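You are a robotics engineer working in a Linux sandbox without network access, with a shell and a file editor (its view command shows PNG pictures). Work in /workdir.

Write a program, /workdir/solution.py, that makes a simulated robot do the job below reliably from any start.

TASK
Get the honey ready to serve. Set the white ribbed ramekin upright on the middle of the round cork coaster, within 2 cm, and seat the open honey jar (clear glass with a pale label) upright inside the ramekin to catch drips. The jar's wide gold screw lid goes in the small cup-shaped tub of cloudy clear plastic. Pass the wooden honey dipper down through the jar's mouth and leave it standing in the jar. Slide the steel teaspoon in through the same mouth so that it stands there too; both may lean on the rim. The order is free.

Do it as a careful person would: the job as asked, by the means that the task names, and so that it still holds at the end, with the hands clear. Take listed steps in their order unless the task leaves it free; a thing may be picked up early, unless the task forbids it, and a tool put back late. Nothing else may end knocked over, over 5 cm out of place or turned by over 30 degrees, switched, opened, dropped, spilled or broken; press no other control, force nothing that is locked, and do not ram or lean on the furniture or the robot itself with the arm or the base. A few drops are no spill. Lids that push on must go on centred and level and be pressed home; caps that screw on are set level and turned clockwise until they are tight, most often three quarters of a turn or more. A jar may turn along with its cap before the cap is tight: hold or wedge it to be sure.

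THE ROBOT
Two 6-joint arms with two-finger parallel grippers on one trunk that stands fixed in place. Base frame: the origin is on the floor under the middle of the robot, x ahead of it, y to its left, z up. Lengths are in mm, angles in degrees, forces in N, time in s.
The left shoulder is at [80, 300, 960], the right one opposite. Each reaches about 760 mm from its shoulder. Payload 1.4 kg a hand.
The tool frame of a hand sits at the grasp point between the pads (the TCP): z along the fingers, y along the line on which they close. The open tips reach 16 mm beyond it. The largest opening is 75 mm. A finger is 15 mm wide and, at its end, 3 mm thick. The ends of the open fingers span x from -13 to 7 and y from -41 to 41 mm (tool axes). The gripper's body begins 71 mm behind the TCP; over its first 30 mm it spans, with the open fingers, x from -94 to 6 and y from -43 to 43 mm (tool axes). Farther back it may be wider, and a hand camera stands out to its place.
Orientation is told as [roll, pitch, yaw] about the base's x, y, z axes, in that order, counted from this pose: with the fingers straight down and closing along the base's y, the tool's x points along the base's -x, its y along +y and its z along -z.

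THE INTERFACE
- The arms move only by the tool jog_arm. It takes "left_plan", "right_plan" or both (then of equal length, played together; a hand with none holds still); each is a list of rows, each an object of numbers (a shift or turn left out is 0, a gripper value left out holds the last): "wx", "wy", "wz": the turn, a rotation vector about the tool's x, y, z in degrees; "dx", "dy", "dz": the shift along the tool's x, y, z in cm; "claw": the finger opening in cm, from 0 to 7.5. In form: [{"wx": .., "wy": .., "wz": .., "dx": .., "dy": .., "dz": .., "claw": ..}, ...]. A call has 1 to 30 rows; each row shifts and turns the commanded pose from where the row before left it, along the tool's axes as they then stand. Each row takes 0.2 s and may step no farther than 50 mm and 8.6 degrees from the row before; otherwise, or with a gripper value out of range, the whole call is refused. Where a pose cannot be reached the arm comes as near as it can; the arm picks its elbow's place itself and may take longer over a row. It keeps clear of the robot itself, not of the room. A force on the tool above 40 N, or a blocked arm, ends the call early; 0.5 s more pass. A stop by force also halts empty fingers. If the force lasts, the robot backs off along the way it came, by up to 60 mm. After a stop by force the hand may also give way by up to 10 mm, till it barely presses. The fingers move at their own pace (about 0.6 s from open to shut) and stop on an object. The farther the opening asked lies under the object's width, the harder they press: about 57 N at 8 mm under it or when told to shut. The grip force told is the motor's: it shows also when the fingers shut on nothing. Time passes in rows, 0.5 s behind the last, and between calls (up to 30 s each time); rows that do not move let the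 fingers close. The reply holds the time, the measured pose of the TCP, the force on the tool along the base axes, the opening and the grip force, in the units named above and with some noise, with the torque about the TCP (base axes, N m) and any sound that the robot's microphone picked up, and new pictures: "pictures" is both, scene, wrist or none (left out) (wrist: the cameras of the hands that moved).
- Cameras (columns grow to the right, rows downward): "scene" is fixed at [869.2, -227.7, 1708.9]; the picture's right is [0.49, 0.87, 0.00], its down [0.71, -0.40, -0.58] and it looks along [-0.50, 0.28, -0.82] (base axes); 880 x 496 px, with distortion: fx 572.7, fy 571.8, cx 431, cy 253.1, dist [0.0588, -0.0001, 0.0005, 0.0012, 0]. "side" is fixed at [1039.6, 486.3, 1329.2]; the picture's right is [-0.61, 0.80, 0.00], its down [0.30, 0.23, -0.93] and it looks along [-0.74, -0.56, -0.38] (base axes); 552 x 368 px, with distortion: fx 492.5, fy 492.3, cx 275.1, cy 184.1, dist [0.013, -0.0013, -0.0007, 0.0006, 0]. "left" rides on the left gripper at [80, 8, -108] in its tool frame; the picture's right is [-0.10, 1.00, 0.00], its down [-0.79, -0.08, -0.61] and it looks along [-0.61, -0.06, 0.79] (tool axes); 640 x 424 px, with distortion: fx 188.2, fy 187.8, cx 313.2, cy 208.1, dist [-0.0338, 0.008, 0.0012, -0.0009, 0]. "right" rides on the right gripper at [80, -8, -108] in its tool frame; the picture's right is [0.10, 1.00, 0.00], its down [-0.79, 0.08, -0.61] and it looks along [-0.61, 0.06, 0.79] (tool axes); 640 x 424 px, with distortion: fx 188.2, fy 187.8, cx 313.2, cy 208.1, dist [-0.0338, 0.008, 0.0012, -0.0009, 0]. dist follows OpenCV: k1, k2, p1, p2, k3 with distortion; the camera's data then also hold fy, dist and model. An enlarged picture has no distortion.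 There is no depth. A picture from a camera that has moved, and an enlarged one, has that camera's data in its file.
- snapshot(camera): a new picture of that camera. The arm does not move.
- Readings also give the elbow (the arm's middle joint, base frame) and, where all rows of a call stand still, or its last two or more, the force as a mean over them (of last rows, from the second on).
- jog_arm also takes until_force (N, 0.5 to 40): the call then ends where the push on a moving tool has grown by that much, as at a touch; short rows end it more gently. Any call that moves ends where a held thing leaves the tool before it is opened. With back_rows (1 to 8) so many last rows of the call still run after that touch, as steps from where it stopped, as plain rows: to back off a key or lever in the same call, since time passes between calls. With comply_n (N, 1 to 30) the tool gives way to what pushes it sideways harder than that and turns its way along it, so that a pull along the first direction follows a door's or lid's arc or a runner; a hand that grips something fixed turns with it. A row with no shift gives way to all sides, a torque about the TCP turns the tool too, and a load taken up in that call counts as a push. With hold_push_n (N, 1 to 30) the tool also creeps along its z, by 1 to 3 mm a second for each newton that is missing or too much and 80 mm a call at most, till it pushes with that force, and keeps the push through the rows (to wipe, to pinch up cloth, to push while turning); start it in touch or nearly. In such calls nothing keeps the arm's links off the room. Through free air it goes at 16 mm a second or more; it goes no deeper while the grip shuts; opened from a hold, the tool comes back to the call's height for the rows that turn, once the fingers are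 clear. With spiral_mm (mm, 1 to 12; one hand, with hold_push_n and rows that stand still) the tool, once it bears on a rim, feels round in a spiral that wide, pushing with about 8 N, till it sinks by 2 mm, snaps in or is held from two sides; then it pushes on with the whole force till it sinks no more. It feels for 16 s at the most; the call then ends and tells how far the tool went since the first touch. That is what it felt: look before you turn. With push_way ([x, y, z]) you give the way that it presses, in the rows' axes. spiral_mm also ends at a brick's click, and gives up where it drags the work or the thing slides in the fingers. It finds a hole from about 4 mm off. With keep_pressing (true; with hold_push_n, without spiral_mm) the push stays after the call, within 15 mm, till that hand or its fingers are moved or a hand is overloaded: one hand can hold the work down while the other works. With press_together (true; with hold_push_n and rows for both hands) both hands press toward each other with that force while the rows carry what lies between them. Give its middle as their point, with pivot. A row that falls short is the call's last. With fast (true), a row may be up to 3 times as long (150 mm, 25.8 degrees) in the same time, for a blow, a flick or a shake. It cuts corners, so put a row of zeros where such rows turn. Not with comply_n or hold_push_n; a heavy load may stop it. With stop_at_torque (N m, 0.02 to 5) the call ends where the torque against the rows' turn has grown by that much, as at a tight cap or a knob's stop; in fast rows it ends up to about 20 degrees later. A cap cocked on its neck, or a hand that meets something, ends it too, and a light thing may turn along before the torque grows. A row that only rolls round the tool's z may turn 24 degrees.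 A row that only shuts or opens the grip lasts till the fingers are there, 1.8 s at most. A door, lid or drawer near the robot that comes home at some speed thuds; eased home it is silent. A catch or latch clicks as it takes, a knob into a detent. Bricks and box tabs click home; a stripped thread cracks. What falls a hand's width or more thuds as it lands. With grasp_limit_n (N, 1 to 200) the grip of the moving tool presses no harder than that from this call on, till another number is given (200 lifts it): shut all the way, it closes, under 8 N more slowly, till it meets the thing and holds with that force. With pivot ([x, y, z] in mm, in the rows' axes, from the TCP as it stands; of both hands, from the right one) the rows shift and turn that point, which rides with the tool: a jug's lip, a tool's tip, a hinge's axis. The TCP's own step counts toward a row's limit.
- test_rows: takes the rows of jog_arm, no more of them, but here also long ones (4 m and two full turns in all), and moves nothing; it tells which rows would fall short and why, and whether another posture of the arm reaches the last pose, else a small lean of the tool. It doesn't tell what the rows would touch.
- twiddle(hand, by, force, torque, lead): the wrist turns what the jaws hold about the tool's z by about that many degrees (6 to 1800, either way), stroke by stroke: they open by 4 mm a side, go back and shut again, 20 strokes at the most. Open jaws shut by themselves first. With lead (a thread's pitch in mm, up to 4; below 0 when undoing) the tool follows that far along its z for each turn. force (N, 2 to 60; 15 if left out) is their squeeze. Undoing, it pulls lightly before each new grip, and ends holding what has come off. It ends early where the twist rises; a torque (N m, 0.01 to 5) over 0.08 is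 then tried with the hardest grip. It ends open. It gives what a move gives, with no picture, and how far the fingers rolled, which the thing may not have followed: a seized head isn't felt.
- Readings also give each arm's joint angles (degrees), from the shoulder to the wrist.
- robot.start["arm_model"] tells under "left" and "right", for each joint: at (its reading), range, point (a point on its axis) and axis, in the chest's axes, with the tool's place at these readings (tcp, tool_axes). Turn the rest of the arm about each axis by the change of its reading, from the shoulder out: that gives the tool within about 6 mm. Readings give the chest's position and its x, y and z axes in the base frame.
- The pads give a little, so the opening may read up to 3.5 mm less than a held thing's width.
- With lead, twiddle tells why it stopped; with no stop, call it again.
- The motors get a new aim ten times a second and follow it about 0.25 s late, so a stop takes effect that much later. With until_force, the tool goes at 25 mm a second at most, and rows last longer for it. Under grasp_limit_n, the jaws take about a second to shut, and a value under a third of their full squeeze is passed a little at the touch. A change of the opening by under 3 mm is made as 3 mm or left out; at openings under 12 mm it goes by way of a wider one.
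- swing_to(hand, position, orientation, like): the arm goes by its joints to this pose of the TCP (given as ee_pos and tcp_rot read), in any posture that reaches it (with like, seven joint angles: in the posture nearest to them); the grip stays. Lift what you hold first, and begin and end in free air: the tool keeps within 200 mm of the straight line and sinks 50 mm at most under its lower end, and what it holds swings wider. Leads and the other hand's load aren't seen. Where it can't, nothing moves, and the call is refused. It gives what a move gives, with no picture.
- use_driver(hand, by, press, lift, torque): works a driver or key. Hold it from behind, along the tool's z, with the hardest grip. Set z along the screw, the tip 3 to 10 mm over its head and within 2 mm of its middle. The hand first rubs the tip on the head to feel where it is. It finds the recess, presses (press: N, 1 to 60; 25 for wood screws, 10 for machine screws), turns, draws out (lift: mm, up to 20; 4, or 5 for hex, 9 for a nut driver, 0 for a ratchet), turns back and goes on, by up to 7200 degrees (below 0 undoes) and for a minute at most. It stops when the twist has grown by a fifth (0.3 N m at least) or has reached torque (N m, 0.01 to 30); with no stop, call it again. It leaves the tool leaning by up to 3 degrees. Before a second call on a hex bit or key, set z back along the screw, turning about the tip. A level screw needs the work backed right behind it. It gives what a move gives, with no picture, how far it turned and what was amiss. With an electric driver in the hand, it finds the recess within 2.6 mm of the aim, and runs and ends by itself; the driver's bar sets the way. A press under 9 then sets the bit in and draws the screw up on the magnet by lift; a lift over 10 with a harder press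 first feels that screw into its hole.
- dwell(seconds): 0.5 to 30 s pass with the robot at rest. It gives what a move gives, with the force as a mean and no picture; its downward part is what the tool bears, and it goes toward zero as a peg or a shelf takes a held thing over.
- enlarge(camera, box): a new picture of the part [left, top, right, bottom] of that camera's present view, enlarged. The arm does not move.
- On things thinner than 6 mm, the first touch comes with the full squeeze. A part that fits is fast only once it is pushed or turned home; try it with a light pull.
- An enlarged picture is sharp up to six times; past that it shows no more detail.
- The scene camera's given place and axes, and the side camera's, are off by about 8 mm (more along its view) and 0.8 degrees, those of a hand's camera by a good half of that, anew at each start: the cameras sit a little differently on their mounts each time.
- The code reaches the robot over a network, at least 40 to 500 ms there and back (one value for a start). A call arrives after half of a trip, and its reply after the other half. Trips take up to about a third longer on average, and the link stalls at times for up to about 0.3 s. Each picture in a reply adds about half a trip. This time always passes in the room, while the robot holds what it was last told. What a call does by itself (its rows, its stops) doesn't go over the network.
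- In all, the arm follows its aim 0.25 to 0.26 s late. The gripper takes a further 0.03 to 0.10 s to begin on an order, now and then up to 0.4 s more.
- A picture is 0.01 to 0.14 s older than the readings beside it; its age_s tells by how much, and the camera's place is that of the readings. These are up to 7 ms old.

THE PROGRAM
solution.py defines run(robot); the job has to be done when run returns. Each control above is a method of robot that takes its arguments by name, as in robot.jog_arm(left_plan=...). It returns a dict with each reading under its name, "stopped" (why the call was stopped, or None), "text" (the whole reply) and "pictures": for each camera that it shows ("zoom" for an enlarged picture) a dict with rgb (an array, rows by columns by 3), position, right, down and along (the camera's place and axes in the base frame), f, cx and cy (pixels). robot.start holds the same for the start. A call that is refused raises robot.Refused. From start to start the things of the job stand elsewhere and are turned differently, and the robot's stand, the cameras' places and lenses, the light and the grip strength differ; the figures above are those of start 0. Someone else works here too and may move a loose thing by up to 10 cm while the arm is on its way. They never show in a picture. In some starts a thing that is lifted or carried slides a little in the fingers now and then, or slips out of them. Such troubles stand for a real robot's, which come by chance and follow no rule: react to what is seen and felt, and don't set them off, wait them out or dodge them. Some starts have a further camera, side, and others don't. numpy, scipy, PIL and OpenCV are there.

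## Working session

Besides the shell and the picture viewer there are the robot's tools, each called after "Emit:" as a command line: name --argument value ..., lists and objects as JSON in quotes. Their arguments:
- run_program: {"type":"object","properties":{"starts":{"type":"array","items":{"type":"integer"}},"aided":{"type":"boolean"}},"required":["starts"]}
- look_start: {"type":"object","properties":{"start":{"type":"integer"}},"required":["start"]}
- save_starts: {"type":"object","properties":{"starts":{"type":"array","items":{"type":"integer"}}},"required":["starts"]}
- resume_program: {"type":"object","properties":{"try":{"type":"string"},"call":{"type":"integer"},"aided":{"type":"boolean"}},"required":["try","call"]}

Start 0 reads:
time_s: 0.0
left_ee_pos: [306.5, 300.2, 885.5]
left_tcp_rot: [0.3, -0.3, -0.5]
left_contact_force: [0.2, 0.0, 0.1]
left_ft_torque: [0.0, 0.01, 0.0]
left_width: 75.0
left_grip_force: 0.0
left_joint angles: [0.2, 7.8, 0.0, 118.2, 53.7, 90.3, -0.3]
left_elbow: [115.9, 299.9, 1222.1]
right_ee_pos: [307.1, -302.6, 884.6]
right_tcp_rot: [-0.5, -0.4, 0.0]
right_contact_force: [0.4, -0.8, -1.0]
right_ft_torque: [-0.03, -0.02, 0.03]
right_width: 75.0
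right_grip_force: 0.0
right_joint angles: [-0.3, 7.9, 0.0, 118.3, 53.4, 90.5, -0.3]
right_elbow: [116.1, -300.0, 1221.1]
chest position: [-0.1, -0.2, 959.9]
chest axes: [[1.0, 0.0, 0.0], [0.0, 1.0, 0.0], [0.0, 0.0, 1.0]]
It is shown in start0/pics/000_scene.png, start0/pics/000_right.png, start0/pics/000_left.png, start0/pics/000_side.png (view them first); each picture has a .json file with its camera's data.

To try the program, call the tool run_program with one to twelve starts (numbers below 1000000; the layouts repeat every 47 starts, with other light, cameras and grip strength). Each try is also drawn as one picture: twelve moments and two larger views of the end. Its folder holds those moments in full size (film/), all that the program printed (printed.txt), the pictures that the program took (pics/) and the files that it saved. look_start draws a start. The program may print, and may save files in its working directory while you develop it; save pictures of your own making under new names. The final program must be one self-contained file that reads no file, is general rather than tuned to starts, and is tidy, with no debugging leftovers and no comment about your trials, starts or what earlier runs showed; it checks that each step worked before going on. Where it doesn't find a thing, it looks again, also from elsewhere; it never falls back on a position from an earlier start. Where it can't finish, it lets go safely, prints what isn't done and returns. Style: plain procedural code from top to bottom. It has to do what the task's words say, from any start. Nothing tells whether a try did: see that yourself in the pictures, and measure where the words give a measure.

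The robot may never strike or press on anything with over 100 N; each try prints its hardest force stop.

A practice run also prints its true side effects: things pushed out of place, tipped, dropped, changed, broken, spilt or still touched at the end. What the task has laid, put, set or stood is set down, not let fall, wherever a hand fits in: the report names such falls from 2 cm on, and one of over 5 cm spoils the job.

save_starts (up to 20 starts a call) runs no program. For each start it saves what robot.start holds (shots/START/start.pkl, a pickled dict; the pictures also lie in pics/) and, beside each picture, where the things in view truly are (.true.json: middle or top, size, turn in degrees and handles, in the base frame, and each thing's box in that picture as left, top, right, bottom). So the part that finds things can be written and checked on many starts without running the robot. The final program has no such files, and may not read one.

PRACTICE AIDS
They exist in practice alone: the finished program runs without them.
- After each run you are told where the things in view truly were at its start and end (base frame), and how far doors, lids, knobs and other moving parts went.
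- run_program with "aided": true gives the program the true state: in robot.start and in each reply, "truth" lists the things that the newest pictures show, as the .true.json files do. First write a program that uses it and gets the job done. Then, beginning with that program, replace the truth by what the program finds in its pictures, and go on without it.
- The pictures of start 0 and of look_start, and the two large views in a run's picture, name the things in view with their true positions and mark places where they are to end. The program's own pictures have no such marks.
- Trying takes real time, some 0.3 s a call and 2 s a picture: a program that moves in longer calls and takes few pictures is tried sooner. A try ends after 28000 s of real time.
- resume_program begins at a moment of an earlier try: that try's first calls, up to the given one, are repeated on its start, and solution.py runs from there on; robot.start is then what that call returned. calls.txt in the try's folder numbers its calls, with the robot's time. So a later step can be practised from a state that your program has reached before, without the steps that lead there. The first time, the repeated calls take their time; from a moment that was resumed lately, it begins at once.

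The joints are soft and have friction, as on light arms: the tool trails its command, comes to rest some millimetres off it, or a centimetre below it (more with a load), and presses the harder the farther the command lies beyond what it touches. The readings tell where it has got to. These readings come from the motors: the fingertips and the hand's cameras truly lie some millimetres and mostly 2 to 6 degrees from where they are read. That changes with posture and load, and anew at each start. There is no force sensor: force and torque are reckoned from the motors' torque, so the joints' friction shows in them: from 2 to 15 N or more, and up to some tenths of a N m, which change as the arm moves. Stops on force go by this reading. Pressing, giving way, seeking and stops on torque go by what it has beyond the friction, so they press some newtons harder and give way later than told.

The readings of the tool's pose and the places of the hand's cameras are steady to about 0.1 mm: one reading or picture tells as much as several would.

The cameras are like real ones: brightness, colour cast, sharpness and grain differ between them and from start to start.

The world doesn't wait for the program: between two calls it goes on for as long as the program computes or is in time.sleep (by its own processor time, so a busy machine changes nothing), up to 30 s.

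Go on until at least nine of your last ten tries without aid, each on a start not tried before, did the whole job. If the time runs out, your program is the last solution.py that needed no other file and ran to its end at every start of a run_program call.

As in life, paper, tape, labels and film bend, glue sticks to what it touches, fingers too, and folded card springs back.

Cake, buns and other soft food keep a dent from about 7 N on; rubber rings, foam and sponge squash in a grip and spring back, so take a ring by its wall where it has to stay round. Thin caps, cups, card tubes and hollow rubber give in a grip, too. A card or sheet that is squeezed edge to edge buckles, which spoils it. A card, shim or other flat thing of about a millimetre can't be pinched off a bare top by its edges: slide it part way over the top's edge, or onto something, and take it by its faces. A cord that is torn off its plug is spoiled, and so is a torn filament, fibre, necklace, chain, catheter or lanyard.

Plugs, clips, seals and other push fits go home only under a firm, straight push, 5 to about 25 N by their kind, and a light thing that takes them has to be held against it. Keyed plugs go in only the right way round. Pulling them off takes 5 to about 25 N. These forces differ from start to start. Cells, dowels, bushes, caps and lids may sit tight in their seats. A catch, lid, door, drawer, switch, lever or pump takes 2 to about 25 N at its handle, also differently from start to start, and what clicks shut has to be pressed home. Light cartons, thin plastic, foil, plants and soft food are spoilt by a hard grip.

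```bash
cd /workdir; ls -laR . | head -50; cat start0/pics/*.json; nproc; free -g; python3 -c "import numpy, scipy, cv2, PIL; print(numpy.__version__, scipy.__version__, cv2.__version__, PIL.__version__)"; python3 --version; pip list 2>/dev/null
```

```text
.:
total 16
drwxr-xr-x  4 agent agent 4096 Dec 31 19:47 .
drwxr-xr-x 22 root  root  4096 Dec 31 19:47 ..
drwxr-xr-x  2 agent agent 4096 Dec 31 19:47 pics
drwxr-xr-x  3 agent agent 4096 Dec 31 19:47 start0

./pics:
total 8
drwxr-xr-x 2 agent agent 4096 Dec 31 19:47 .
drwxr-xr-x 4 agent agent 4096 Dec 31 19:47 ..

./start0:
total 12
drwxr-xr-x 3 agent agent 4096 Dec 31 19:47 .
drwxr-xr-x 4 agent agent 4096 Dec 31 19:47 ..
drwxr-xr-x 2 agent agent 4096 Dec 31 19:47 pics

./start0/pics:
total 1704
drwxr-xr-x 2 agent agent   4096 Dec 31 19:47 .
drwxr-xr-x 3 agent agent   4096 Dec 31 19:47 ..
-rw-r--r-- 1 agent agent    273 Jan  1  1970 000_left.json
-rw-r--r-- 1 agent agent 379583 Jan  1  1970 000_left.png
-rw-r--r-- 1 agent agent    274 Jan  1  1970 000_right.json
-rw-r--r-- 1 agent agent 437416 Jan  1  1970 000_right.png
-rw-r--r-- 1 agent agent    273 Jan  1  1970 000_scene.json
-rw-r--r-- 1 agent agent 542121 Jan  1  1970 000_scene.png
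-rw-r--r-- 1 agent agent    275 Jan  1  1970 000_side.json
-rw-r--r-- 1 agent agent 352520 Jan  1  1970 000_side.png
{"position": [225.5, 308.2, 993.0], "right": [0.1052, 0.9944, 0.007], "down": [0.7834, -0.0872, 0.6155], "along": [0.6127, -0.0592, -0.7882], "f": 188.2, "cx": 313.2, "cy": 208.1, "fy": 187.8, "dist": [-0.0338, 0.008, 0.0012, -0.0009, 0], "model": "radial", "age_s": 0.091}{"position": [225.1, -309.8, 992.0], "right": [-0.098, 0.9952, -0.0083], "down": [0.7833, 0.0823, 0.6163], "along": [0.6139, 0.0538, -0.7875], "f": 188.2, "cx": 313.2, "cy": 208.1, "fy": 187.8, "dist": [-0.0338, 0.008, 0.0012, -0.0009, 0], "model": "radial", "age_s": 0.114}{"position": [869.2, -227.7, 1708.9], "right": [0.491, 0.8712, 0.0], "down": [0.7112, -0.4008, -0.5776], "along": [-0.5031, 0.2836, -0.8163], "f": 572.7, "cx": 431.0, "cy": 253.1, "fy": 571.8, "dist": [0.0588, -0.0001, 0.0005, 0.0012, 0], "model": "radial", "age_s": 0.119}{"position": [1039.6, 486.3, 1329.2], "right": [-0.6062, 0.7953, 0.0], "down": [0.3005, 0.2291, -0.9258], "along": [-0.7363, -0.5613, -0.3779], "f": 492.5, "cx": 275.1, "cy": 184.1, "fy": 492.3, "dist": [0.013, -0.0013, -0.0007, 0.0006, 0], "model": "radial", "age_s": 0.091}2
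               total        used        free      shared  buff/cache   available
Mem:               3           0           3           0           0           3
Swap:              0           0           0
2.3.5 1.16.1 4.12.0 12.3.0
Python 3.13.15
```

View /workdir/start0/pics/000_scene.png

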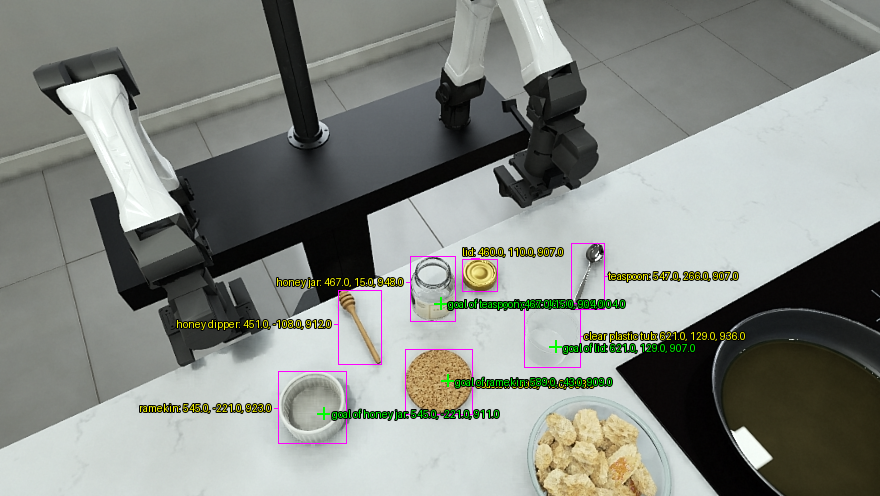

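View /workdir/start0/pics/000_right.png

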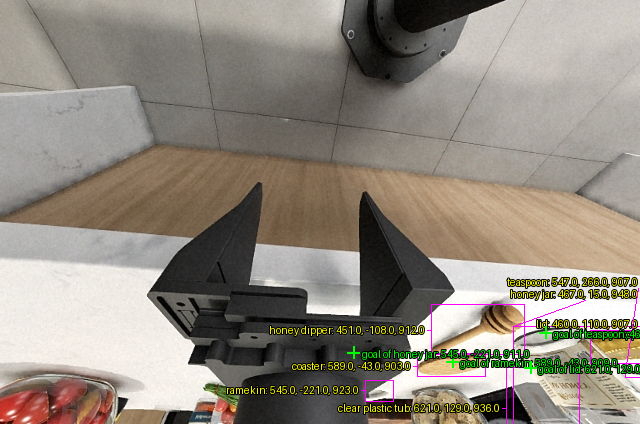

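View /workdir/start0/pics/000_left.png

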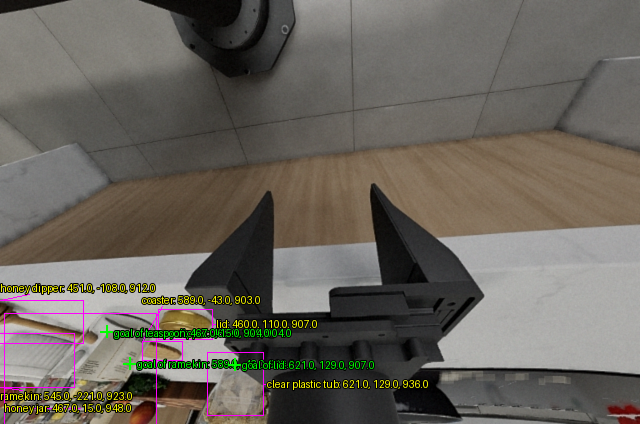

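View /workdir/start0/pics/000_side.png

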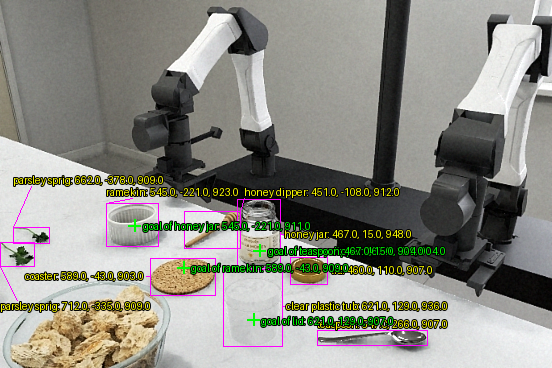

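Emit:
save_starts --starts '[0,1,2,3,4,5,6,7,8,9,10,11,12,13,14,15,16,17,18,19]'

```text
shots/0: start.pkl, pics/000_scene.true.json, pics/000_right.true.json, pics/000_left.true.json, pics/000_side.true.json
shots/1: start.pkl, pics/000_scene.true.json, pics/000_right.true.json, pics/000_left.true.json, pics/000_side.true.json
shots/2: start.pkl, pics/000_scene.true.json, pics/000_right.true.json, pics/000_left.true.json, pics/000_side.true.json
shots/3: start.pkl, pics/000_scene.true.json, pics/000_right.true.json, pics/000_left.true.json, pics/000_side.true.json
shots/4: start.pkl, pics/000_scene.true.json, pics/000_right.true.json, pics/000_left.true.json, pics/000_side.true.json
shots/5: start.pkl, pics/000_scene.true.json, pics/000_right.true.json, pics/000_left.true.json, pics/000_side.true.json
shots/6: start.pkl, pics/000_scene.true.json, pics/000_right.true.json, pics/000_left.true.json, pics/000_side.true.json
shots/7: start.pkl, pics/000_scene.true.json, pics/000_right.true.json, pics/000_left.true.json, pics/000_side.true.json
shots/8: start.pkl, pics/000_scene.true.json, pics/000_right.true.json, pics/000_left.true.json, pics/000_side.true.json
shots/9: start.pkl, pics/000_scene.true.json, pics/000_right.true.json, pics/000_left.true.json, pics/000_side.true.json
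shots/10: start.pkl, pics/000_scene.true.json, pics/000_right.true.json, pics/000_left.true.json, pics/000_side.true.json
shots/11: start.pkl, pics/000_scene.true.json, pics/000_right.true.json, pics/000_left.true.json, pics/000_side.true.json
shots/12: start.pkl, pics/000_scene.true.json, pics/000_right.true.json, pics/000_left.true.json, pics/000_side.true.json
shots/13: start.pkl, pics/000_scene.true.json, pics/000_right.true.json, pics/000_left.true.json, pics/000_side.true.json
shots/14: start.pkl, pics/000_scene.true.json, pics/000_right.true.json, pics/000_left.true.json, pics/000_side.true.json
shots/15: start.pkl, pics/000_scene.true.json, pics/000_right.true.json, pics/000_left.true.json, pics/000_side.true.json
shots/16: start.pkl, pics/000_scene.true.json, pics/000_right.true.json, pics/000_left.true.json, pics/000_side.true.json
shots/17: start.pkl, pics/000_scene.true.json, pics/000_right.true.json, pics/000_left.true.json, pics/000_side.true.json
shots/18: start.pkl, pics/000_scene.true.json, pics/000_right.true.json, pics/000_left.true.json, pics/000_side.true.json
shots/19: start.pkl, pics/000_scene.true.json, pics/000_right.true.json, pics/000_left.true.json, pics/000_side.true.json
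```

```bash
cd /workdir; ls shots/0 shots/0/pics; cat shots/0/pics/000_scene.true.json; echo; python3 -c "
import pickle
s=pickle.load(open('shots/0/start.pkl','rb'))
for k,v in s.items():
    if k=='pictures':
        for c,p in v.items(): print(c,{a:(b.shape if a=='rgb' else b) for a,b in p.items()})
    else: print(k,repr(v))
"
```

```text
shots/0:
pics
start.pkl

shots/0/pics:
000_left.json
000_left.png
000_left.true.json
000_right.json
000_right.png
000_right.true.json
000_scene.json
000_scene.png
000_scene.true.json
000_side.json
000_side.png
000_side.true.json
{"time_s": 0.0, "things": [{"name": "ramekin", "centre": [545.0, -221.0, 923.0], "size": [90.0, 88.0, 46.0], "yaw": -89.0, "tilt": 0, "foot_top_z": [900.0, 946.0], "box": [278, 371, 346, 443]}, {"name": "coaster", "centre": [589.0, -43.0, 903.0], "size": [100.0, 100.0, 6.0], "yaw": 84.0, "tilt": 0, "foot_top_z": [900.0, 906.0], "box": [405, 349, 472, 414]}, {"name": "honey jar", "centre": [467.0, 15.0, 948.0], "size": [70.0, 70.0, 96.0], "yaw": 106.0, "tilt": 0, "foot_top_z": [900.0, 996.0], "box": [410, 256, 455, 321]}, {"name": "lid", "centre": [460.0, 110.0, 907.0], "size": [60.0, 59.0, 14.0], "yaw": -90.0, "tilt": 0, "foot_top_z": [900.0, 914.0], "box": [462, 259, 497, 291]}, {"name": "clear plastic tub", "centre": [621.0, 129.0, 936.0], "size": [76.0, 74.0, 72.0], "yaw": 76.0, "tilt": 0, "foot_top_z": [900.0, 972.0], "box": [524, 303, 580, 367]}, {"name": "honey dipper", "centre": [451.0, -108.0, 912.0], "size": [140.0, 24.0, 24.0], "yaw": 179.0, "tilt": 0, "foot_top_z": [900.0, 924.0], "box": [338, 290, 381, 364]}, {"name": "honey jar", "top": [467.0, 15.0, 904.0], "size": [48.0, 48.0], "yaw": 106.0}, {"name": "teaspoon", "centre": [547.0, 266.0, 907.0], "size": [140.0, 29.0, 14.0], "yaw": 125.0, "tilt":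 0, "foot_top_z": [900.0, 914.0], "handles": [[558.0, 250.0, 907.0]], "box": [571, 243, 604, 309]}, {"name": "parsley sprig", "centre": [662.0, -378.0, 909.0], "size": [107.0, 30.0, 17.0], "yaw": 94.0, "tilt": 0, "foot_top_z": [900.0, 917.0]}, {"name": "parsley sprig", "centre": [712.0, -335.0, 909.0], "size": [113.0, 34.0, 17.0], "yaw": 86.0, "tilt": 0, "foot_top_z": [900.0, 917.0]}]}
stopped None
text 'time_s: 0.0\nleft_ee_pos: [306.5, 300.2, 885.5]\nleft_tcp_rot: [0.3, -0.3, -0.5]\nleft_contact_force: [0.2, 0.0, 0.1]\nleft_ft_torque: [0.0, 0.01, 0.0]\nleft_width: 75.0\nleft_grip_force: 0.0\nleft_joint angles: [0.2, 7.8, 0.0, 118.2, 53.7, 90.3, -0.3]\nleft_elbow: [115.9, 299.9, 1222.1]\nright_ee_pos: [307.1, -302.6, 884.6]\nright_tcp_rot: [-0.5, -0.4, 0.0]\nright_contact_force: [0.4, -0.8, -1.0]\nright_ft_torque: [-0.03, -0.02, 0.03]\nright_width: 75.0\nright_grip_force: 0.0\nright_joint angles: [-0.3, 7.9, 0.0, 118.3, 53.4, 90.5, -0.3]\nright_elbow: [116.1, -300.0, 1221.1]\nchest position: [-0.1, -0.2, 959.9]\nchest axes: [[1.0, 0.0, 0.0], [0.0, 1.0, 0.0], [0.0, 0.0, 1.0]]'
time_s 0.0
left_ee_pos [306.5, 300.2, 885.5]
left_tcp_rot [0.3, -0.3, -0.5]
left_contact_force [0.2, 0.0, 0.1]
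left_ft_torque [0.0, 0.01, 0.0]
left_width 75.0
left_grip_force 0.0
left_joint angles [0.2, 7.8, 0.0, 118.2, 53.7, 90.3, -0.3]
left_elbow [115.9, 299.9, 1222.1]
right_ee_pos [307.1, -302.6, 884.6]
right_tcp_rot [-0.5, -0.4, 0.0]
right_contact_force [0.4, -0.8, -1.0]
right_ft_torque [-0.03, -0.02, 0.03]
right_width 75.0
right_grip_force 0.0
right_joint angles [-0.3, 7.9, 0.0, 118.3, 53.4, 90.5, -0.3]
right_elbow [116.1, -300.0, 1221.1]
chest position [-0.1, -0.2, 959.9]
chest axes [[1.0, 0.0, 0.0], [0.0, 1.0, 0.0], [0.0, 0.0, 1.0]]
scene {'position': array([ 869.2, -227.7, 1708.9]), 'right': array([0.491 , 0.8712, 0.    ]), 'down': array([ 0.7112, -0.4008, -0.5776]), 'along': array([-0.5031,  0.2836, -0.8163]), 'f': 572.7, 'cx': 431.0, 'cy': 253.1, 'fy': 571.8, 'dist': array([ 0.0588, -0.0001,  0.0005,  0.0012,  0.    ]), 'model': 'radial', 'age_s': 0.119, 'rgb': (496, 880, 3)}
right {'position': array([ 225.1, -309.8,  992. ]), 'right': array([-0.098 ,  0.9952, -0.0083]), 'down': array([0.7833, 0.0823, 0.6163]), 'along': array([ 0.6139,  0.0538, -0.7875]), 'f': 188.2, 'cx': 313.2, 'cy': 208.1, 'fy': 187.8, 'dist': array([-0.0338,  0.008 ,  0.0012, -0.0009,  0.    ]), 'model': 'radial', 'age_s': 0.114, 'rgb': (424, 640, 3)}
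left {'position': array([225.5, 308.2, 993. ]), 'right': array([0.1052, 0.9944, 0.007 ]), 'down': array([ 0.7834, -0.0872,  0.6155]), 'along': array([ 0.6127, -0.0592, -0.7882]), 'f': 188.2, 'cx': 313.2, 'cy': 208.1, 'fy': 187.8, 'dist': array([-0.0338,  0.008 ,  0.0012, -0.0009,  0.    ]), 'model': 'radial', 'age_s': 0.091, 'rgb': (424, 640, 3)}
side {'position': array([1039.6,  486.3, 1329.2]), 'right': array([-0.6062,  0.7953,  0.    ]), 'down': array([ 0.3005,  0.2291, -0.9258]), 'along': array([-0.7363, -0.5613, -0.3779]), 'f': 492.5, 'cx': 275.1, 'cy': 184.1, 'fy': 492.3, 'dist': array([ 0.013 , -0.0013, -0.0007,  0.0006,  0.    ]), 'model': 'radial', 'age_s': 0.091, 'rgb': (368, 552, 3)}
arm_model {'left': {'at': [0.19, 7.79, 0.0, 118.23, 53.68, 90.33, -0.27], 'range': [[-148.0, 173.0], [-88.0, 118.0], [0.0, 0.0], [2.0, 175.0], [-88.0, 88.0], [2.0, 178.0], [-118.0, 118.0]], 'point': [[60.0, 300.0, -40.9], [80.0, 299.9, 0.0], [80.0, 299.9, 0.0], [115.8, 299.8, 261.6], [349.2, 299.0, 166.0], [389.1, 298.9, 92.2], [349.8, 299.2, 56.7]], 'axis': [[0.0, 0.0, -1.0], [0.0034, 1.0, 0.0], [0.0, 0.0, 0.0], [0.0034, 1.0, 0.0], [0.0034, 1.0, 0.0], [1.0, -0.0034, 0.0052], [-0.0052, -0.0058, 1.0]], 'slides': [False, False, False, False, False, False, False], 'tcp': [306.5, 300.3, -74.5], 'tool_axes': [[-1.0, 0.008, -0.0052], [0.008, 1.0, 0.0058], [0.0052, 0.0058, -1.0]]}, 'right': {'at': [-0.26, 7.89, 0.0, 118.33, 53.41, 90.46, -0.27], 'range': [[-148.0, 173.0], [-88.0, 118.0], [0.0, 0.0], [2.0, 175.0], [-88.0, 88.0], [2.0, 178.0], [-118.0, 118.0]], 'point': [[60.0, -300.0, -40.9], [80.0, -300.1, 0.0], [80.0, -300.1, 0.0], [116.2, -300.2, 261.5], [349.4, -301.3, 165.1], [389.3, -301.5, 91.4], [350.1, -301.6, 55.9]], 'axis': [[0.0, 0.0, 1.0], [0.0045, 1.0, 0.0], [0.0, 0.0, 0.0],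 [0.0045, 1.0, 0.0], [0.0045, 1.0, 0.0], [-1.0, 0.0045, -0.0066], [0.0065, -0.0081, -0.9999]], 'slides': [False, False, False, False, False, False, False], 'tcp': [306.9, -302.7, -75.4], 'tool_axes': [[-1.0, -0.0002, -0.0065], [-0.0001, 1.0, -0.0081], [0.0065, -0.0081, -0.9999]]}}
```

Emit:
save_starts --starts '[20,21,22,23,24,25,26,27,28,29,30,31,32,33,34,35,36,37,38,39]'

```text
shots/20: start.pkl, pics/000_scene.true.json, pics/000_right.true.json, pics/000_left.true.json, pics/000_side.true.json
shots/21: start.pkl, pics/000_scene.true.json, pics/000_right.true.json, pics/000_left.true.json, pics/000_side.true.json
shots/22: start.pkl, pics/000_scene.true.json, pics/000_right.true.json, pics/000_left.true.json, pics/000_side.true.json
shots/23: start.pkl, pics/000_scene.true.json, pics/000_right.true.json, pics/000_left.true.json, pics/000_side.true.json
shots/24: start.pkl, pics/000_scene.true.json, pics/000_right.true.json, pics/000_left.true.json, pics/000_side.true.json
shots/25: start.pkl, pics/000_scene.true.json, pics/000_right.true.json, pics/000_left.true.json, pics/000_side.true.json
shots/26: start.pkl, pics/000_scene.true.json, pics/000_right.true.json, pics/000_left.true.json, pics/000_side.true.json
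shots/27: start.pkl, pics/000_scene.true.json, pics/000_right.true.json, pics/000_left.true.json, pics/000_side.true.json
shots/28: start.pkl, pics/000_scene.true.json, pics/000_right.true.json, pics/000_left.true.json, pics/000_side.true.json
shots/29: start.pkl, pics/000_scene.true.json, pics/000_right.true.json, pics/000_left.true.json, pics/000_side.true.json
shots/30: start.pkl, pics/000_scene.true.json, pics/000_right.true.json, pics/000_left.true.json, pics/000_side.true.json
shots/31: start.pkl, pics/000_scene.true.json, pics/000_right.true.json, pics/000_left.true.json, pics/000_side.true.json
shots/32: start.pkl, pics/000_scene.true.json, pics/000_right.true.json, pics/000_left.true.json, pics/000_side.true.json
shots/33: start.pkl, pics/000_scene.true.json, pics/000_right.true.json, pics/000_left.true.json, pics/000_side.true.json
shots/34: start.pkl, pics/000_scene.true.json, pics/000_right.true.json, pics/000_left.true.json, pics/000_side.true.json
shots/35: start.pkl, pics/000_scene.true.json, pics/000_right.true.json, pics/000_left.true.json, pics/000_side.true.json
shots/36: start.pkl, pics/000_scene.true.json, pics/000_right.true.json, pics/000_left.true.json, pics/000_side.true.json
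shots/37: start.pkl, pics/000_scene.true.json, pics/000_right.true.json, pics/000_left.true.json, pics/000_side.true.json
shots/38: start.pkl, pics/000_scene.true.json, pics/000_right.true.json, pics/000_left.true.json, pics/000_side.true.json
shots/39: start.pkl, pics/000_scene.true.json, pics/000_right.true.json, pics/000_left.true.json, pics/000_side.true.json
```

```bash
cd /workdir; cat > tr.py <<'E'
import json,sys,glob,os
for s in sorted(int(x) for x in os.listdir('shots')):
    t=json.load(open(f'shots/{s}/pics/000_scene.true.json'))['things']
    print(s, 'side' if os.path.exists(f'shots/{s}/pics/000_side.png') else '')
    for o in t:
        if 'centre' in o: print('   ',o['name'],o['centre'],o['size'],o['yaw'],o['tilt'],o['foot_top_z'],o.get('handles',''), '' if 'box' in o else 'NOBOX')
E
python3 tr.py | head -130
```

```text
0 side
    ramekin [545.0, -221.0, 923.0] [90.0, 88.0, 46.0] -89.0 0 [900.0, 946.0]  
    coaster [589.0, -43.0, 903.0] [100.0, 100.0, 6.0] 84.0 0 [900.0, 906.0]  
    honey jar [467.0, 15.0, 948.0] [70.0, 70.0, 96.0] 106.0 0 [900.0, 996.0]  
    lid [460.0, 110.0, 907.0] [60.0, 59.0, 14.0] -90.0 0 [900.0, 914.0]  
    clear plastic tub [621.0, 129.0, 936.0] [76.0, 74.0, 72.0] 76.0 0 [900.0, 972.0]  
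    honey dipper [451.0, -108.0, 912.0] [140.0, 24.0, 24.0] 179.0 0 [900.0, 924.0]  
    teaspoon [547.0, 266.0, 907.0] [140.0, 29.0, 14.0] 125.0 0 [900.0, 914.0] [[558.0, 250.0, 907.0]] 
    parsley sprig [662.0, -378.0, 909.0] [107.0, 30.0, 17.0] 94.0 0 [900.0, 917.0]  NOBOX
    parsley sprig [712.0, -335.0, 909.0] [113.0, 34.0, 17.0] 86.0 0 [900.0, 917.0]  NOBOX
1 side
    ramekin [651.0, -302.0, 923.0] [90.0, 88.0, 46.0] -146.0 0 [900.0, 946.0]  
    coaster [726.0, -164.0, 903.0] [100.0, 100.0, 6.0] 175.0 0 [900.0, 906.0]  
    honey jar [528.0, -119.0, 948.0] [70.0, 70.0, 96.0] 70.0 0 [900.0, 996.0]  
    lid [560.0, 10.0, 907.0] [60.0, 59.0, 14.0] -90.0 0 [900.0, 914.0]  
    clear plastic tub [715.0, -20.0, 936.0] [76.0, 74.0, 72.0] -36.0 0 [900.0, 972.0]  
    honey dipper [521.0, -264.0, 912.0] [140.0, 24.0, 24.0] -87.0 0 [900.0, 924.0]  
    teaspoon [635.0, 255.0, 907.0] [140.0, 29.0, 14.0] 35.0 0 [900.0, 914.0] [[619.0, 244.0, 907.0]] 
    parsley sprig [762.0, -478.0, 909.0] [107.0, 30.0, 17.0] 94.0 0 [900.0, 917.0]  NOBOX
    parsley sprig [812.0, -435.0, 909.0] [113.0, 34.0, 17.0] 86.0 0 [900.0, 917.0]  NOBOX
2 side
    ramekin [662.0, -315.0, 923.0] [90.0, 88.0, 46.0] 75.0 0 [900.0, 946.0]  
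    coaster [691.0, -116.0, 903.0] [100.0, 100.0, 6.0] -132.0 0 [900.0, 906.0]  
    honey jar [516.0, -103.0, 948.0] [70.0, 70.0, 96.0] -127.0 0 [900.0, 996.0]  
    lid [560.0, 10.0, 907.0] [60.0, 59.0, 14.0] -90.0 0 [900.0, 914.0]  
    clear plastic tub [685.0, 77.0, 936.0] [76.0, 74.0, 72.0] 46.0 0 [900.0, 972.0]  
    honey dipper [542.0, -236.0, 912.0] [140.0, 24.0, 24.0] 69.0 0 [900.0, 924.0]  
    teaspoon [671.0, 184.0, 907.0] [140.0, 29.0, 14.0] -177.0 0 [900.0, 914.0] [[690.0, 185.0, 907.0]] 
    parsley sprig [762.0, -478.0, 909.0] [107.0, 30.0, 17.0] 94.0 0 [900.0, 917.0]  
    parsley sprig [812.0, -435.0, 909.0] [113.0, 34.0, 17.0] 86.0 0 [900.0, 917.0]  
3 side
    ramekin [706.0, -158.0, 923.0] [90.0, 88.0, 46.0] -177.0 0 [900.0, 946.0]  
    coaster [645.0, -24.0, 903.0] [100.0, 100.0, 6.0] 6.0 0 [900.0, 906.0]  
    honey jar [514.0, -5.0, 948.0] [70.0, 70.0, 96.0] 4.0 0 [900.0, 996.0]  
    lid [560.0, 110.0, 907.0] [60.0, 59.0, 14.0] -90.0 0 [900.0, 914.0]  
    clear plastic tub [722.0, 104.0, 936.0] [76.0, 74.0, 72.0] -82.0 0 [900.0, 972.0]  
    honey dipper [587.0, -288.0, 912.0] [140.0, 24.0, 24.0] -129.0 0 [900.0, 924.0]  
    teaspoon [555.0, 350.0, 907.0] [140.0, 29.0, 14.0] 30.0 0 [900.0, 914.0] [[538.0, 340.0, 907.0]] 
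    parsley sprig [762.0, -378.0, 909.0] [107.0, 30.0, 17.0] 94.0 0 [900.0, 917.0]  
    parsley sprig [812.0, -335.0, 909.0] [113.0, 34.0, 17.0] 86.0 0 [900.0, 917.0]  
4 side
    ramekin [630.0, -187.0, 923.0] [90.0, 88.0, 46.0] -41.0 0 [900.0, 946.0]  
    coaster [511.0, -5.0, 903.0] [100.0, 100.0, 6.0] 179.0 0 [900.0, 906.0]  
    honey jar [412.0, -130.0, 948.0] [70.0, 70.0, 96.0] 165.0 0 [900.0, 996.0]  
    lid [460.0, 110.0, 907.0] [60.0, 59.0, 14.0] -90.0 0 [900.0, 914.0]  
    clear plastic tub [583.0, 194.0, 936.0] [76.0, 74.0, 72.0] 148.0 0 [900.0, 972.0]  
    honey dipper [439.0, -253.0, 912.0] [140.0, 24.0, 24.0] -122.0 0 [900.0, 924.0]  
    teaspoon [558.0, 297.0, 907.0] [140.0, 29.0, 14.0] -167.0 0 [900.0, 914.0] [[577.0, 301.0, 907.0]] 
    parsley sprig [662.0, -378.0, 909.0] [107.0, 30.0, 17.0] 94.0 0 [900.0, 917.0]  
    parsley sprig [712.0, -335.0, 909.0] [113.0, 34.0, 17.0] 86.0 0 [900.0, 917.0]  
5 side
    ramekin [582.0, -197.0, 923.0] [90.0, 88.0, 46.0] 49.0 0 [900.0, 946.0]  
    coaster [616.0, -34.0, 903.0] [100.0, 100.0, 6.0] 129.0 0 [900.0, 906.0]  
    honey jar [452.0, -33.0, 948.0] [70.0, 70.0, 96.0] 1.0 0 [900.0, 996.0]  
    lid [460.0, 110.0, 907.0] [60.0, 59.0, 14.0] -90.0 0 [900.0, 914.0]  
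    clear plastic tub [570.0, 110.0, 936.0] [76.0, 74.0, 72.0] 72.0 0 [900.0, 972.0]  
    honey dipper [441.0, -240.0, 912.0] [140.0, 24.0, 24.0] -108.0 0 [900.0, 924.0]  
    teaspoon [522.0, 363.0, 907.0] [140.0, 29.0, 14.0] 57.0 0 [900.0, 914.0] [[512.0, 347.0, 907.0]] 
    parsley sprig [662.0, -378.0, 909.0] [107.0, 30.0, 17.0] 94.0 0 [900.0, 917.0]  
    parsley sprig [712.0, -335.0, 909.0] [113.0, 34.0, 17.0] 86.0 0 [900.0, 917.0]  
6 side
    ramekin [629.0, -230.0, 923.0] [90.0, 88.0, 46.0] -172.0 0 [900.0, 946.0]  
    coaster [583.0, -43.0, 903.0] [100.0, 100.0, 6.0] 89.0 0 [900.0, 906.0]  
    honey jar [424.0, -51.0, 948.0] [70.0, 70.0, 96.0] 174.0 0 [900.0, 996.0]  
    lid [460.0, 60.0, 907.0] [60.0, 59.0, 14.0] -90.0 0 [900.0, 914.0]  
    clear plastic tub [570.0, 89.0, 936.0] [76.0, 74.0, 72.0] 41.0 0 [900.0, 972.0]  
    honey dipper [439.0, -173.0, 912.0] [140.0, 24.0, 24.0] 176.0 0 [900.0, 924.0]  
    teaspoon [421.0, 171.0, 907.0] [140.0, 29.0, 14.0] 41.0 0 [900.0, 914.0] [[406.0, 158.0, 907.0]] 
    parsley sprig [662.0, -428.0, 909.0] [107.0, 30.0, 17.0] 94.0 0 [900.0, 917.0]  
    parsley sprig [712.0, -385.0, 909.0] [113.0, 34.0, 17.0] 86.0 0 [900.0, 917.0]  
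7 side
    ramekin [554.0, -200.0, 923.0] [90.0, 88.0, 46.0] 69.0 0 [900.0, 946.0]  
    coaster [602.0, -13.0, 903.0] [100.0, 100.0, 6.0] -94.0 0 [900.0, 906.0]  
    honey jar [419.0, 12.0, 948.0] [70.0, 70.0, 96.0] 27.0 0 [900.0, 996.0]  
    lid [460.0, 110.0, 907.0] [60.0, 59.0, 14.0] -90.0 0 [900.0, 914.0]  
    clear plastic tub [553.0, 124.0, 936.0] [76.0, 74.0, 72.0] -22.0 0 [900.0, 972.0]  
    honey dipper [457.0, -79.0, 912.0] [140.0, 24.0, 24.0] 11.0 0 [900.0, 924.0]  
    teaspoon [455.0, 341.0, 907.0] [140.0, 29.0, 14.0] 179.0 0 [900.0, 914.0] [[474.0, 341.0, 907.0]] 
    parsley sprig [662.0, -378.0, 909.0] [107.0, 30.0, 17.0] 94.0 0 [900.0, 917.0]  NOBOX
    parsley sprig [712.0, -335.0, 909.0] [113.0, 34.0, 17.0] 86.0 0 [900.0, 917.0]  NOBOX
8 side
    ramekin [566.0, -163.0, 923.0] [90.0, 88.0, 46.0] 6.0 0 [900.0, 946.0]  
    coaster [563.0, -30.0, 903.0] [100.0, 100.0, 6.0] 86.0 0 [900.0, 906.0]  
    honey jar [443.0, -41.0, 948.0] [70.0, 70.0, 96.0] 21.0 0 [900.0, 996.0]  
    lid [460.0, 110.0, 907.0] [60.0, 59.0, 14.0] -90.0 0 [900.0, 914.0]  
    clear plastic tub [604.0, 92.0, 936.0] [76.0, 74.0, 72.0] 127.0 0 [900.0, 972.0]  
    honey dipper [465.0, -170.0, 912.0] [140.0, 24.0, 24.0] 69.0 0 [900.0, 924.0]  
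    teaspoon [463.0, 220.0, 907.0] [140.0, 29.0, 14.0] -28.0 0 [900.0, 914.0] [[446.0, 229.0, 907.0]] 
    parsley sprig [662.0, -378.0, 909.0] [107.0, 30.0, 17.0] 94.0 0 [900.0, 917.0]  NOBOX
    parsley sprig [712.0, -335.0, 909.0] [113.0, 34.0, 17.0] 86.0 0 [900.0, 917.0]  NOBOX
9 side
    ramekin [551.0, -189.0, 923.0] [90.0, 88.0, 46.0] 0.0 0 [900.0, 946.0]  
    coaster [623.0, -37.0, 903.0] [100.0, 100.0, 6.0] -6.0 0 [900.0, 906.0]  
    honey jar [491.0, 10.0, 948.0] [70.0, 70.0, 96.0] -165.0 0 [900.0, 996.0]  
    lid [460.0, 110.0, 907.0] [60.0, 59.0, 14.0] -90.0 0 [900.0, 914.0]  
    clear plastic tub [612.0, 135.0, 936.0] [76.0, 74.0, 72.0] 39.0 0 [900.0, 972.0]  
    honey dipper [441.0, -260.0, 912.0] [140.0, 24.0, 24.0] -68.0 0 [900.0, 924.0]  
    teaspoon [478.0, 288.0, 907.0] [140.0, 29.0, 14.0] 40.0 0 [900.0, 914.0] [[463.0, 276.0, 907.0]] 
    parsley sprig [662.0, -378.0, 909.0] [107.0, 30.0, 17.0] 94.0 0 [900.0, 917.0]  
    parsley sprig [712.0, -335.0, 909.0] [113.0, 34.0, 17.0] 86.0 0 [900.0, 917.0]  
10 side
    ramekin [608.0, -207.0, 923.0] [90.0, 88.0, 46.0] -140.0 0 [900.0, 946.0]  
    coaster [610.0, -75.0, 903.0] [100.0, 100.0, 6.0] -96.0 0 [900.0, 906.0]  
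    honey jar [493.0, -55.0, 948.0] [70.0, 70.0, 96.0] -44.0 0 [900.0, 996.0]  
    lid [460.0, 110.0, 907.0] [60.0, 59.0, 14.0] -90.0 0 [900.0, 914.0]  
    clear plastic tub [602.0, 242.0, 936.0] [76.0, 74.0, 72.0] -144.0 0 [900.0, 972.0]  
    honey dipper [394.0, -75.0, 912.0] [140.0, 24.0, 24.0] -95.0 0 [900.0, 924.0]  
    teaspoon [463.0, 232.0, 907.0] [140.0, 29.0, 14.0] 103.0 0 [900.0, 914.0] [[467.0, 213.0, 907.0]] 
    parsley sprig [662.0, -378.0, 909.0] [107.0, 30.0, 17.0] 94.0 0 [900.0, 917.0]  NOBOX
    parsley sprig [712.0, -335.0, 909.0] [113.0, 34.0, 17.0] 86.0 0 [900.0, 917.0]  
11 side
    ramekin [534.0, -119.0, 923.0] [90.0, 88.0, 46.0] 118.0 0 [900.0, 946.0]  
    coaster [620.0, 36.0, 903.0] [100.0, 100.0, 6.0] -13.0 0 [900.0, 906.0]  
    honey jar [495.0, 36.0, 948.0] [70.0, 70.0, 96.0] 117.0 0 [900.0, 996.0]  
    lid [460.0, 160.0, 907.0] [60.0, 59.0, 14.0] -90.0 0 [900.0, 914.0]  
    clear plastic tub [567.0, 163.0, 936.0] [76.0, 74.0, 72.0] 178.0 0 [900.0, 972.0]  
    honey dipper [450.0, -100.0, 912.0] [140.0, 24.0, 24.0] -90.0 0 [900.0, 924.0]  
    teaspoon [614.0, 307.0, 907.0] [140.0, 29.0, 14.0] -143.0 0 [900.0, 914.0] [[629.0, 319.0, 907.0]] 
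    parsley sprig [662.0, -328.0, 909.0] [107.0, 30.0, 17.0] 94.0 0 [900.0, 917.0]  NOBOX
    parsley sprig [712.0, -285.0, 909.0] [113.0, 34.0, 17.0] 86.0 0 [900.0, 917.0]  NOBOX
12 side
    ramekin [537.0, -158.0, 923.0] [90.0, 88.0, 46.0] 90.0 0 [900.0, 946.0]  
    coaster [546.0, 43.0, 903.0] [100.0, 100.0, 6.0] 98.0 0 [900.0, 906.0]  
    honey jar [410.0, 44.0, 948.0] [70.0, 70.0, 96.0] 77.0 0 [900.0, 996.0]  
    lid [410.0, 160.0, 907.0] [60.0, 59.0, 14.0] -90.0 0 [900.0, 914.0]  
    clear plastic tub [578.0, 185.0, 936.0] [76.0, 74.0, 72.0] 60.0 0 [900.0, 972.0]  
    honey dipper [421.0, -137.0, 912.0] [140.0, 24.0, 24.0] -120.0 0 [900.0, 924.0]  
    teaspoon [504.0, 295.0, 907.0] [140.0, 29.0, 14.0] -16.0 0 [900.0, 914.0] [[485.0, 300.0, 907.0]] 
    parsley sprig [612.0, -328.0, 909.0] [107.0, 30.0, 17.0] 94.0 0 [900.0, 917.0]  Traceback (most recent call last):
  File "/workdir/tr.py", line 6, in <module>
    if 'centre' in o: print('   ',o['name'],o['centre'],o['size'],o['yaw'],o['tilt'],o['foot_top_z'],o.get('handles',''), '' if 'box' in o else 'NOBOX')
                                                        ~^^^^^^^^
KeyError: 'size'
```

Emit:
save_starts --starts '[40,41,42,43,44,45,46,47,48,49,50,51,52,53,54,55,56,57,58,59]'

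```text
shots/40: start.pkl, pics/000_scene.true.json, pics/000_right.true.json, pics/000_left.true.json, pics/000_side.true.json
shots/41: start.pkl, pics/000_scene.true.json, pics/000_right.true.json, pics/000_left.true.json, pics/000_side.true.json
shots/42: start.pkl, pics/000_scene.true.json, pics/000_right.true.json, pics/000_left.true.json, pics/000_side.true.json
shots/43: start.pkl, pics/000_scene.true.json, pics/000_right.true.json, pics/000_left.true.json, pics/000_side.true.json
shots/44: start.pkl, pics/000_scene.true.json, pics/000_right.true.json, pics/000_left.true.json, pics/000_side.true.json
shots/45: start.pkl, pics/000_scene.true.json, pics/000_right.true.json, pics/000_left.true.json, pics/000_side.true.json
shots/46: start.pkl, pics/000_scene.true.json, pics/000_right.true.json, pics/000_left.true.json, pics/000_side.true.json
shots/47: start.pkl, pics/000_scene.true.json, pics/000_right.true.json, pics/000_left.true.json, pics/000_side.true.json
shots/48: start.pkl, pics/000_scene.true.json, pics/000_right.true.json, pics/000_left.true.json, pics/000_side.true.json
shots/49: start.pkl, pics/000_scene.true.json, pics/000_right.true.json, pics/000_left.true.json, pics/000_side.true.json
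shots/50: start.pkl, pics/000_scene.true.json, pics/000_right.true.json, pics/000_left.true.json, pics/000_side.true.json
shots/51: start.pkl, pics/000_scene.true.json, pics/000_right.true.json, pics/000_left.true.json, pics/000_side.true.json
shots/52: start.pkl, pics/000_scene.true.json, pics/000_right.true.json, pics/000_left.true.json, pics/000_side.true.json
shots/53: start.pkl, pics/000_scene.true.json, pics/000_right.true.json, pics/000_left.true.json, pics/000_side.true.json
shots/54: start.pkl, pics/000_scene.true.json, pics/000_right.true.json, pics/000_left.true.json, pics/000_side.true.json
shots/55: start.pkl, pics/000_scene.true.json, pics/000_right.true.json, pics/000_left.true.json, pics/000_side.true.json
shots/56: start.pkl, pics/000_scene.true.json, pics/000_right.true.json, pics/000_left.true.json, pics/000_side.true.json
shots/57: start.pkl, pics/000_scene.true.json, pics/000_right.true.json, pics/000_left.true.json, pics/000_side.true.json
shots/58: start.pkl, pics/000_scene.true.json, pics/000_right.true.json, pics/000_left.true.json, pics/000_side.true.json
shots/59: start.pkl, pics/000_scene.true.json, pics/000_right.true.json, pics/000_left.true.json, pics/000_side.true.json
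```

```bash
cd /workdir; cat > tr.py <<'E'
import json,sys,glob,os
names=['ramekin','coaster','honey jar','lid','clear plastic tub','honey dipper','teaspoon']
other=set()
for s in sorted(int(x) for x in os.listdir('shots')):
    t=json.load(open(f'shots/{s}/pics/000_scene.true.json'))['things']
    d={o['name']:o for o in t if 'centre' in o and 'size' in o}
    for o in t:
        if o['name'] not in names or 'size' not in o: other.add((o['name'],'size' in o))
    line=f'{s:2d} '+('S' if os.path.exists(f'shots/{s}/pics/000_side.png') else '-')
    for n in names:
        if n in d:
            o=d[n]; line+=f" {n[-3:]}:{o['centre'][0]:.0f},{o['centre'][1]:.0f}"+(f",{o['yaw']:.0f}" if n in names[-2:] else '')+('' if 'box' in o else '!')
        else: line+=f' {n[-3:]}:??'
    print(line, d['lid']['foot_top_z'])
print(other)
E
python3 tr.py
```

```text
 0 S kin:545,-221 ter:589,-43 jar:467,15 lid:460,110 tub:621,129 per:451,-108,179 oon:547,266,125 [900.0, 914.0]
 1 S kin:651,-302 ter:726,-164 jar:528,-119 lid:560,10 tub:715,-20 per:521,-264,-87 oon:635,255,35 [900.0, 914.0]
 2 S kin:662,-315 ter:691,-116 jar:516,-103 lid:560,10 tub:685,77 per:542,-236,69 oon:671,184,-177 [900.0, 914.0]
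 3 S kin:706,-158 ter:645,-24 jar:514,-5 lid:560,110 tub:722,104 per:587,-288,-129 oon:555,350,30 [900.0, 914.0]
 4 S kin:630,-187 ter:511,-5 jar:412,-130 lid:460,110 tub:583,194 per:439,-253,-122 oon:558,297,-167 [900.0, 914.0]
 5 S kin:582,-197 ter:616,-34 jar:452,-33 lid:460,110 tub:570,110 per:441,-240,-108 oon:522,363,57 [900.0, 914.0]
 6 S kin:629,-230 ter:583,-43 jar:424,-51 lid:460,60 tub:570,89 per:439,-173,176 oon:421,171,41 [900.0, 914.0]
 7 S kin:554,-200 ter:602,-13 jar:419,12 lid:460,110 tub:553,124 per:457,-79,11 oon:455,341,179 [900.0, 914.0]
 8 S kin:566,-163 ter:563,-30 jar:443,-41 lid:460,110 tub:604,92 per:465,-170,69 oon:463,220,-28 [900.0, 914.0]
 9 S kin:551,-189 ter:623,-37 jar:491,10 lid:460,110 tub:612,135 per:441,-260,-68 oon:478,288,40 [900.0, 914.0]
10 S kin:608,-207 ter:610,-75 jar:493,-55 lid:460,110 tub:602,242 per:394,-75,-95 oon:463,232,103 [900.0, 914.0]
11 S kin:534,-119 ter:620,36 jar:495,36 lid:460,160 tub:567,163 per:450,-100,-90 oon:614,307,-143 [900.0, 914.0]
12 S kin:537,-158 ter:546,43 jar:410,44 lid:410,160 tub:578,185 per:421,-137,-120 oon:504,295,-16 [900.0, 914.0]
13 S kin:563,-205 ter:603,-25 jar:464,-43 lid:460,110 tub:533,217 per:448,-211,-102 oon:405,276,-69 [900.0, 914.0]
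14 S kin:616,-202 ter:623,-46 jar:449,-25 lid:460,110 tub:601,214 per:445,-129,158 oon:495,275,-103 [900.0, 914.0]
15 S kin:598,-151 ter:600,53 jar:447,-106 lid:460,110 tub:617,199 per:441,-233,24 oon:523,348,151 [900.0, 914.0]
16 S kin:600,-173 ter:610,-40 jar:442,-4 lid:460,110 tub:594,93 per:400,-150,-108 oon:460,331,52 [900.0, 914.0]
17 S kin:548,-165 ter:610,30 jar:475,-30 lid:460,110 tub:581,229 per:453,-259,174 oon:491,355,2 [900.0, 914.0]
18 S kin:606,-205 ter:605,-35 jar:457,-16 lid:460,110 tub:583,182 per:482,-172,93 oon:580,315,134 [900.0, 914.0]
19 S kin:565,-215 ter:595,-65 jar:461,-40 lid:460,110 tub:603,197 per:468,-259,85 oon:609,309,-16 [900.0, 914.0]
20 S kin:580,-155 ter:614,-20 jar:496,-24 lid:460,110 tub:578,216 per:464,-230,113 oon:546,347,-142 [900.0, 914.0]
21 S kin:637,-191 ter:686,-67 jar:515,-8 lid:560,110 tub:708,96 per:594,-58,-90 oon:692,249,57 [900.0, 914.0]
22 S kin:563,-153 ter:580,-1 jar:453,49 lid:460,160 tub:627,119 per:419,-100,-58 oon:578,321,146 [900.0, 914.0]
23 S kin:593,-157 ter:623,-28 jar:467,-2 lid:460,110 tub:597,173 per:399,-195,88 oon:603,319,-83 [900.0, 914.0]
24 S kin:536,-196 ter:576,-55 jar:446,-19 lid:460,110 tub:581,74 per:412,-211,118 oon:614,195,94 [900.0, 914.0]
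25 S kin:618,-242 ter:593,-92 jar:420,-67 lid:460,60 tub:573,45 per:410,-280,69 oon:423,217,139 [900.0, 914.0]
26 S kin:635,-176 ter:691,72 jar:519,-1 lid:560,110 tub:726,244 per:514,-241,72 oon:522,287,86 [900.0, 914.0]
27 S kin:631,-199 ter:598,-51 jar:458,-10 lid:460,110 tub:585,185 per:462,-140,107 oon:428,207,-7 [900.0, 914.0]
28 S kin:623,-166 ter:595,-7 jar:433,-11 lid:460,110 tub:568,119 per:419,-145,50 oon:540,213,10 [900.0, 914.0]
29 S kin:595,-249 ter:604,-29 jar:443,-36 lid:460,60 tub:619,147 per:534,-129,-7 oon:497,333,-114 [900.0, 914.0]
30 S kin:548,-186 ter:603,36 jar:465,4 lid:460,110 tub:591,242 per:429,-141,107 oon:462,230,117 [900.0, 914.0]
31 S kin:615,-267 ter:580,-69 jar:418,-60 lid:460,60 tub:616,166 per:414,-306,-65 oon:505,313,-103 [900.0, 914.0]
32 S kin:624,-161 ter:583,-33 jar:461,17 lid:460,110 tub:628,164 per:462,-293,-4 oon:582,301,33 [900.0, 914.0]
33 S kin:623,-180 ter:629,-24 jar:494,-71 lid:460,110 tub:555,106 per:442,-183,163 oon:466,261,106 [900.0, 914.0]
34 S kin:603,-162 ter:576,-31 jar:431,6 lid:460,110 tub:615,128 per:479,-199,103 oon:448,233,-20 [900.0, 914.0]
35 S kin:566,-204 ter:618,-66 jar:436,10 lid:460,110 tub:614,137 per:438,-146,91 oon:426,289,-109 [900.0, 914.0]
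36 S kin:631,-197 ter:573,75 jar:498,-81 lid:460,110 tub:600,245 per:444,-168,178 oon:443,359,121 [900.0, 914.0]
37 S kin:615,-208 ter:618,-56 jar:421,-54 lid:460,60 tub:627,143 per:443,-234,121 oon:436,145,15 [900.0, 914.0]
38 S kin:552,-255 ter:578,-68 jar:445,-63 lid:460,60 tub:543,41 per:404,-262,-94 oon:460,215,159 [900.0, 914.0]
39 S kin:612,-199 ter:614,-9 jar:450,0 lid:460,110 tub:555,150 per:432,-293,-149 oon:498,302,-46 [900.0, 914.0]
40 S kin:600,-132 ter:569,84 jar:408,32 lid:460,160 tub:610,222 per:430,-61,-150 oon:469,406,10 [900.0, 914.0]
41 S kin:594,-182 ter:586,-37 jar:425,13 lid:460,110 tub:623,114 per:434,-239,-3 oon:564,252,76 [900.0, 914.0]
42 S kin:543,-213 ter:574,-75 jar:420,-39 lid:410,110 tub:514,112 per:369,-275,-45 oon:456,315,50 [900.0, 914.0]
43 S kin:592,-270 ter:600,-86 jar:482,-24 lid:460,60 tub:627,126 per:433,-318,175 oon:439,249,-101 [900.0, 914.0]
44 S kin:617,-255 ter:570,-110 jar:430,-138 lid:460,60 tub:580,98 per:424,-305,-29 oon:448,231,-88 [900.0, 914.0]
45 S kin:528,-136 ter:609,-1 jar:484,33 lid:460,160 tub:596,253 per:459,-218,178 oon:456,353,79 [900.0, 914.0]
46 S kin:589,-272 ter:593,-92 jar:481,-98 lid:460,60 tub:597,43 per:433,-214,51! oon:596,168,116 [900.0, 914.0]
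47 S kin:545,-221 ter:589,-43 jar:467,15 lid:460,110 tub:621,129 per:451,-108,179 oon:547,266,125 [900.0, 914.0]
48 S kin:651,-302 ter:726,-164 jar:528,-119 lid:560,10 tub:715,-20 per:521,-264,-87 oon:635,255,35 [900.0, 914.0]
49 S kin:662,-315 ter:691,-116 jar:516,-103 lid:560,10 tub:685,77 per:542,-236,69 oon:671,184,-177 [900.0, 914.0]
50 S kin:706,-158 ter:645,-24 jar:514,-5 lid:560,110 tub:722,104 per:587,-288,-129 oon:555,350,30 [900.0, 914.0]
51 S kin:630,-187 ter:511,-5 jar:412,-130 lid:460,110 tub:583,194 per:439,-253,-122 oon:558,297,-167 [900.0, 914.0]
52 S kin:582,-197 ter:616,-34 jar:452,-33 lid:460,110 tub:570,110 per:441,-240,-108 oon:522,363,57 [900.0, 914.0]
53 S kin:629,-230 ter:583,-43 jar:424,-51 lid:460,60 tub:570,89 per:439,-173,176 oon:421,171,41 [900.0, 914.0]
54 S kin:554,-200 ter:602,-13 jar:419,12 lid:460,110 tub:553,124 per:457,-79,11 oon:455,341,179 [900.0, 914.0]
55 S kin:566,-163 ter:563,-30 jar:443,-41 lid:460,110 tub:604,92 per:465,-170,69 oon:463,220,-28 [900.0, 914.0]
56 S kin:551,-189 ter:623,-37 jar:491,10 lid:460,110 tub:612,135 per:441,-260,-68 oon:478,288,40 [900.0, 914.0]
57 S kin:608,-207 ter:610,-75 jar:493,-55 lid:460,110 tub:602,242 per:394,-75,-95 oon:463,232,103 [900.0, 914.0]
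58 S kin:534,-119 ter:620,36 jar:495,36 lid:460,160 tub:567,163 per:450,-100,-90 oon:614,307,-143 [900.0, 914.0]
59 S kin:537,-158 ter:546,43 jar:410,44 lid:410,160 tub:578,185 per:421,-137,-120 oon:504,295,-16 [900.0, 914.0]
{('parsley sprig', True), ('piece of bread', False)}
```

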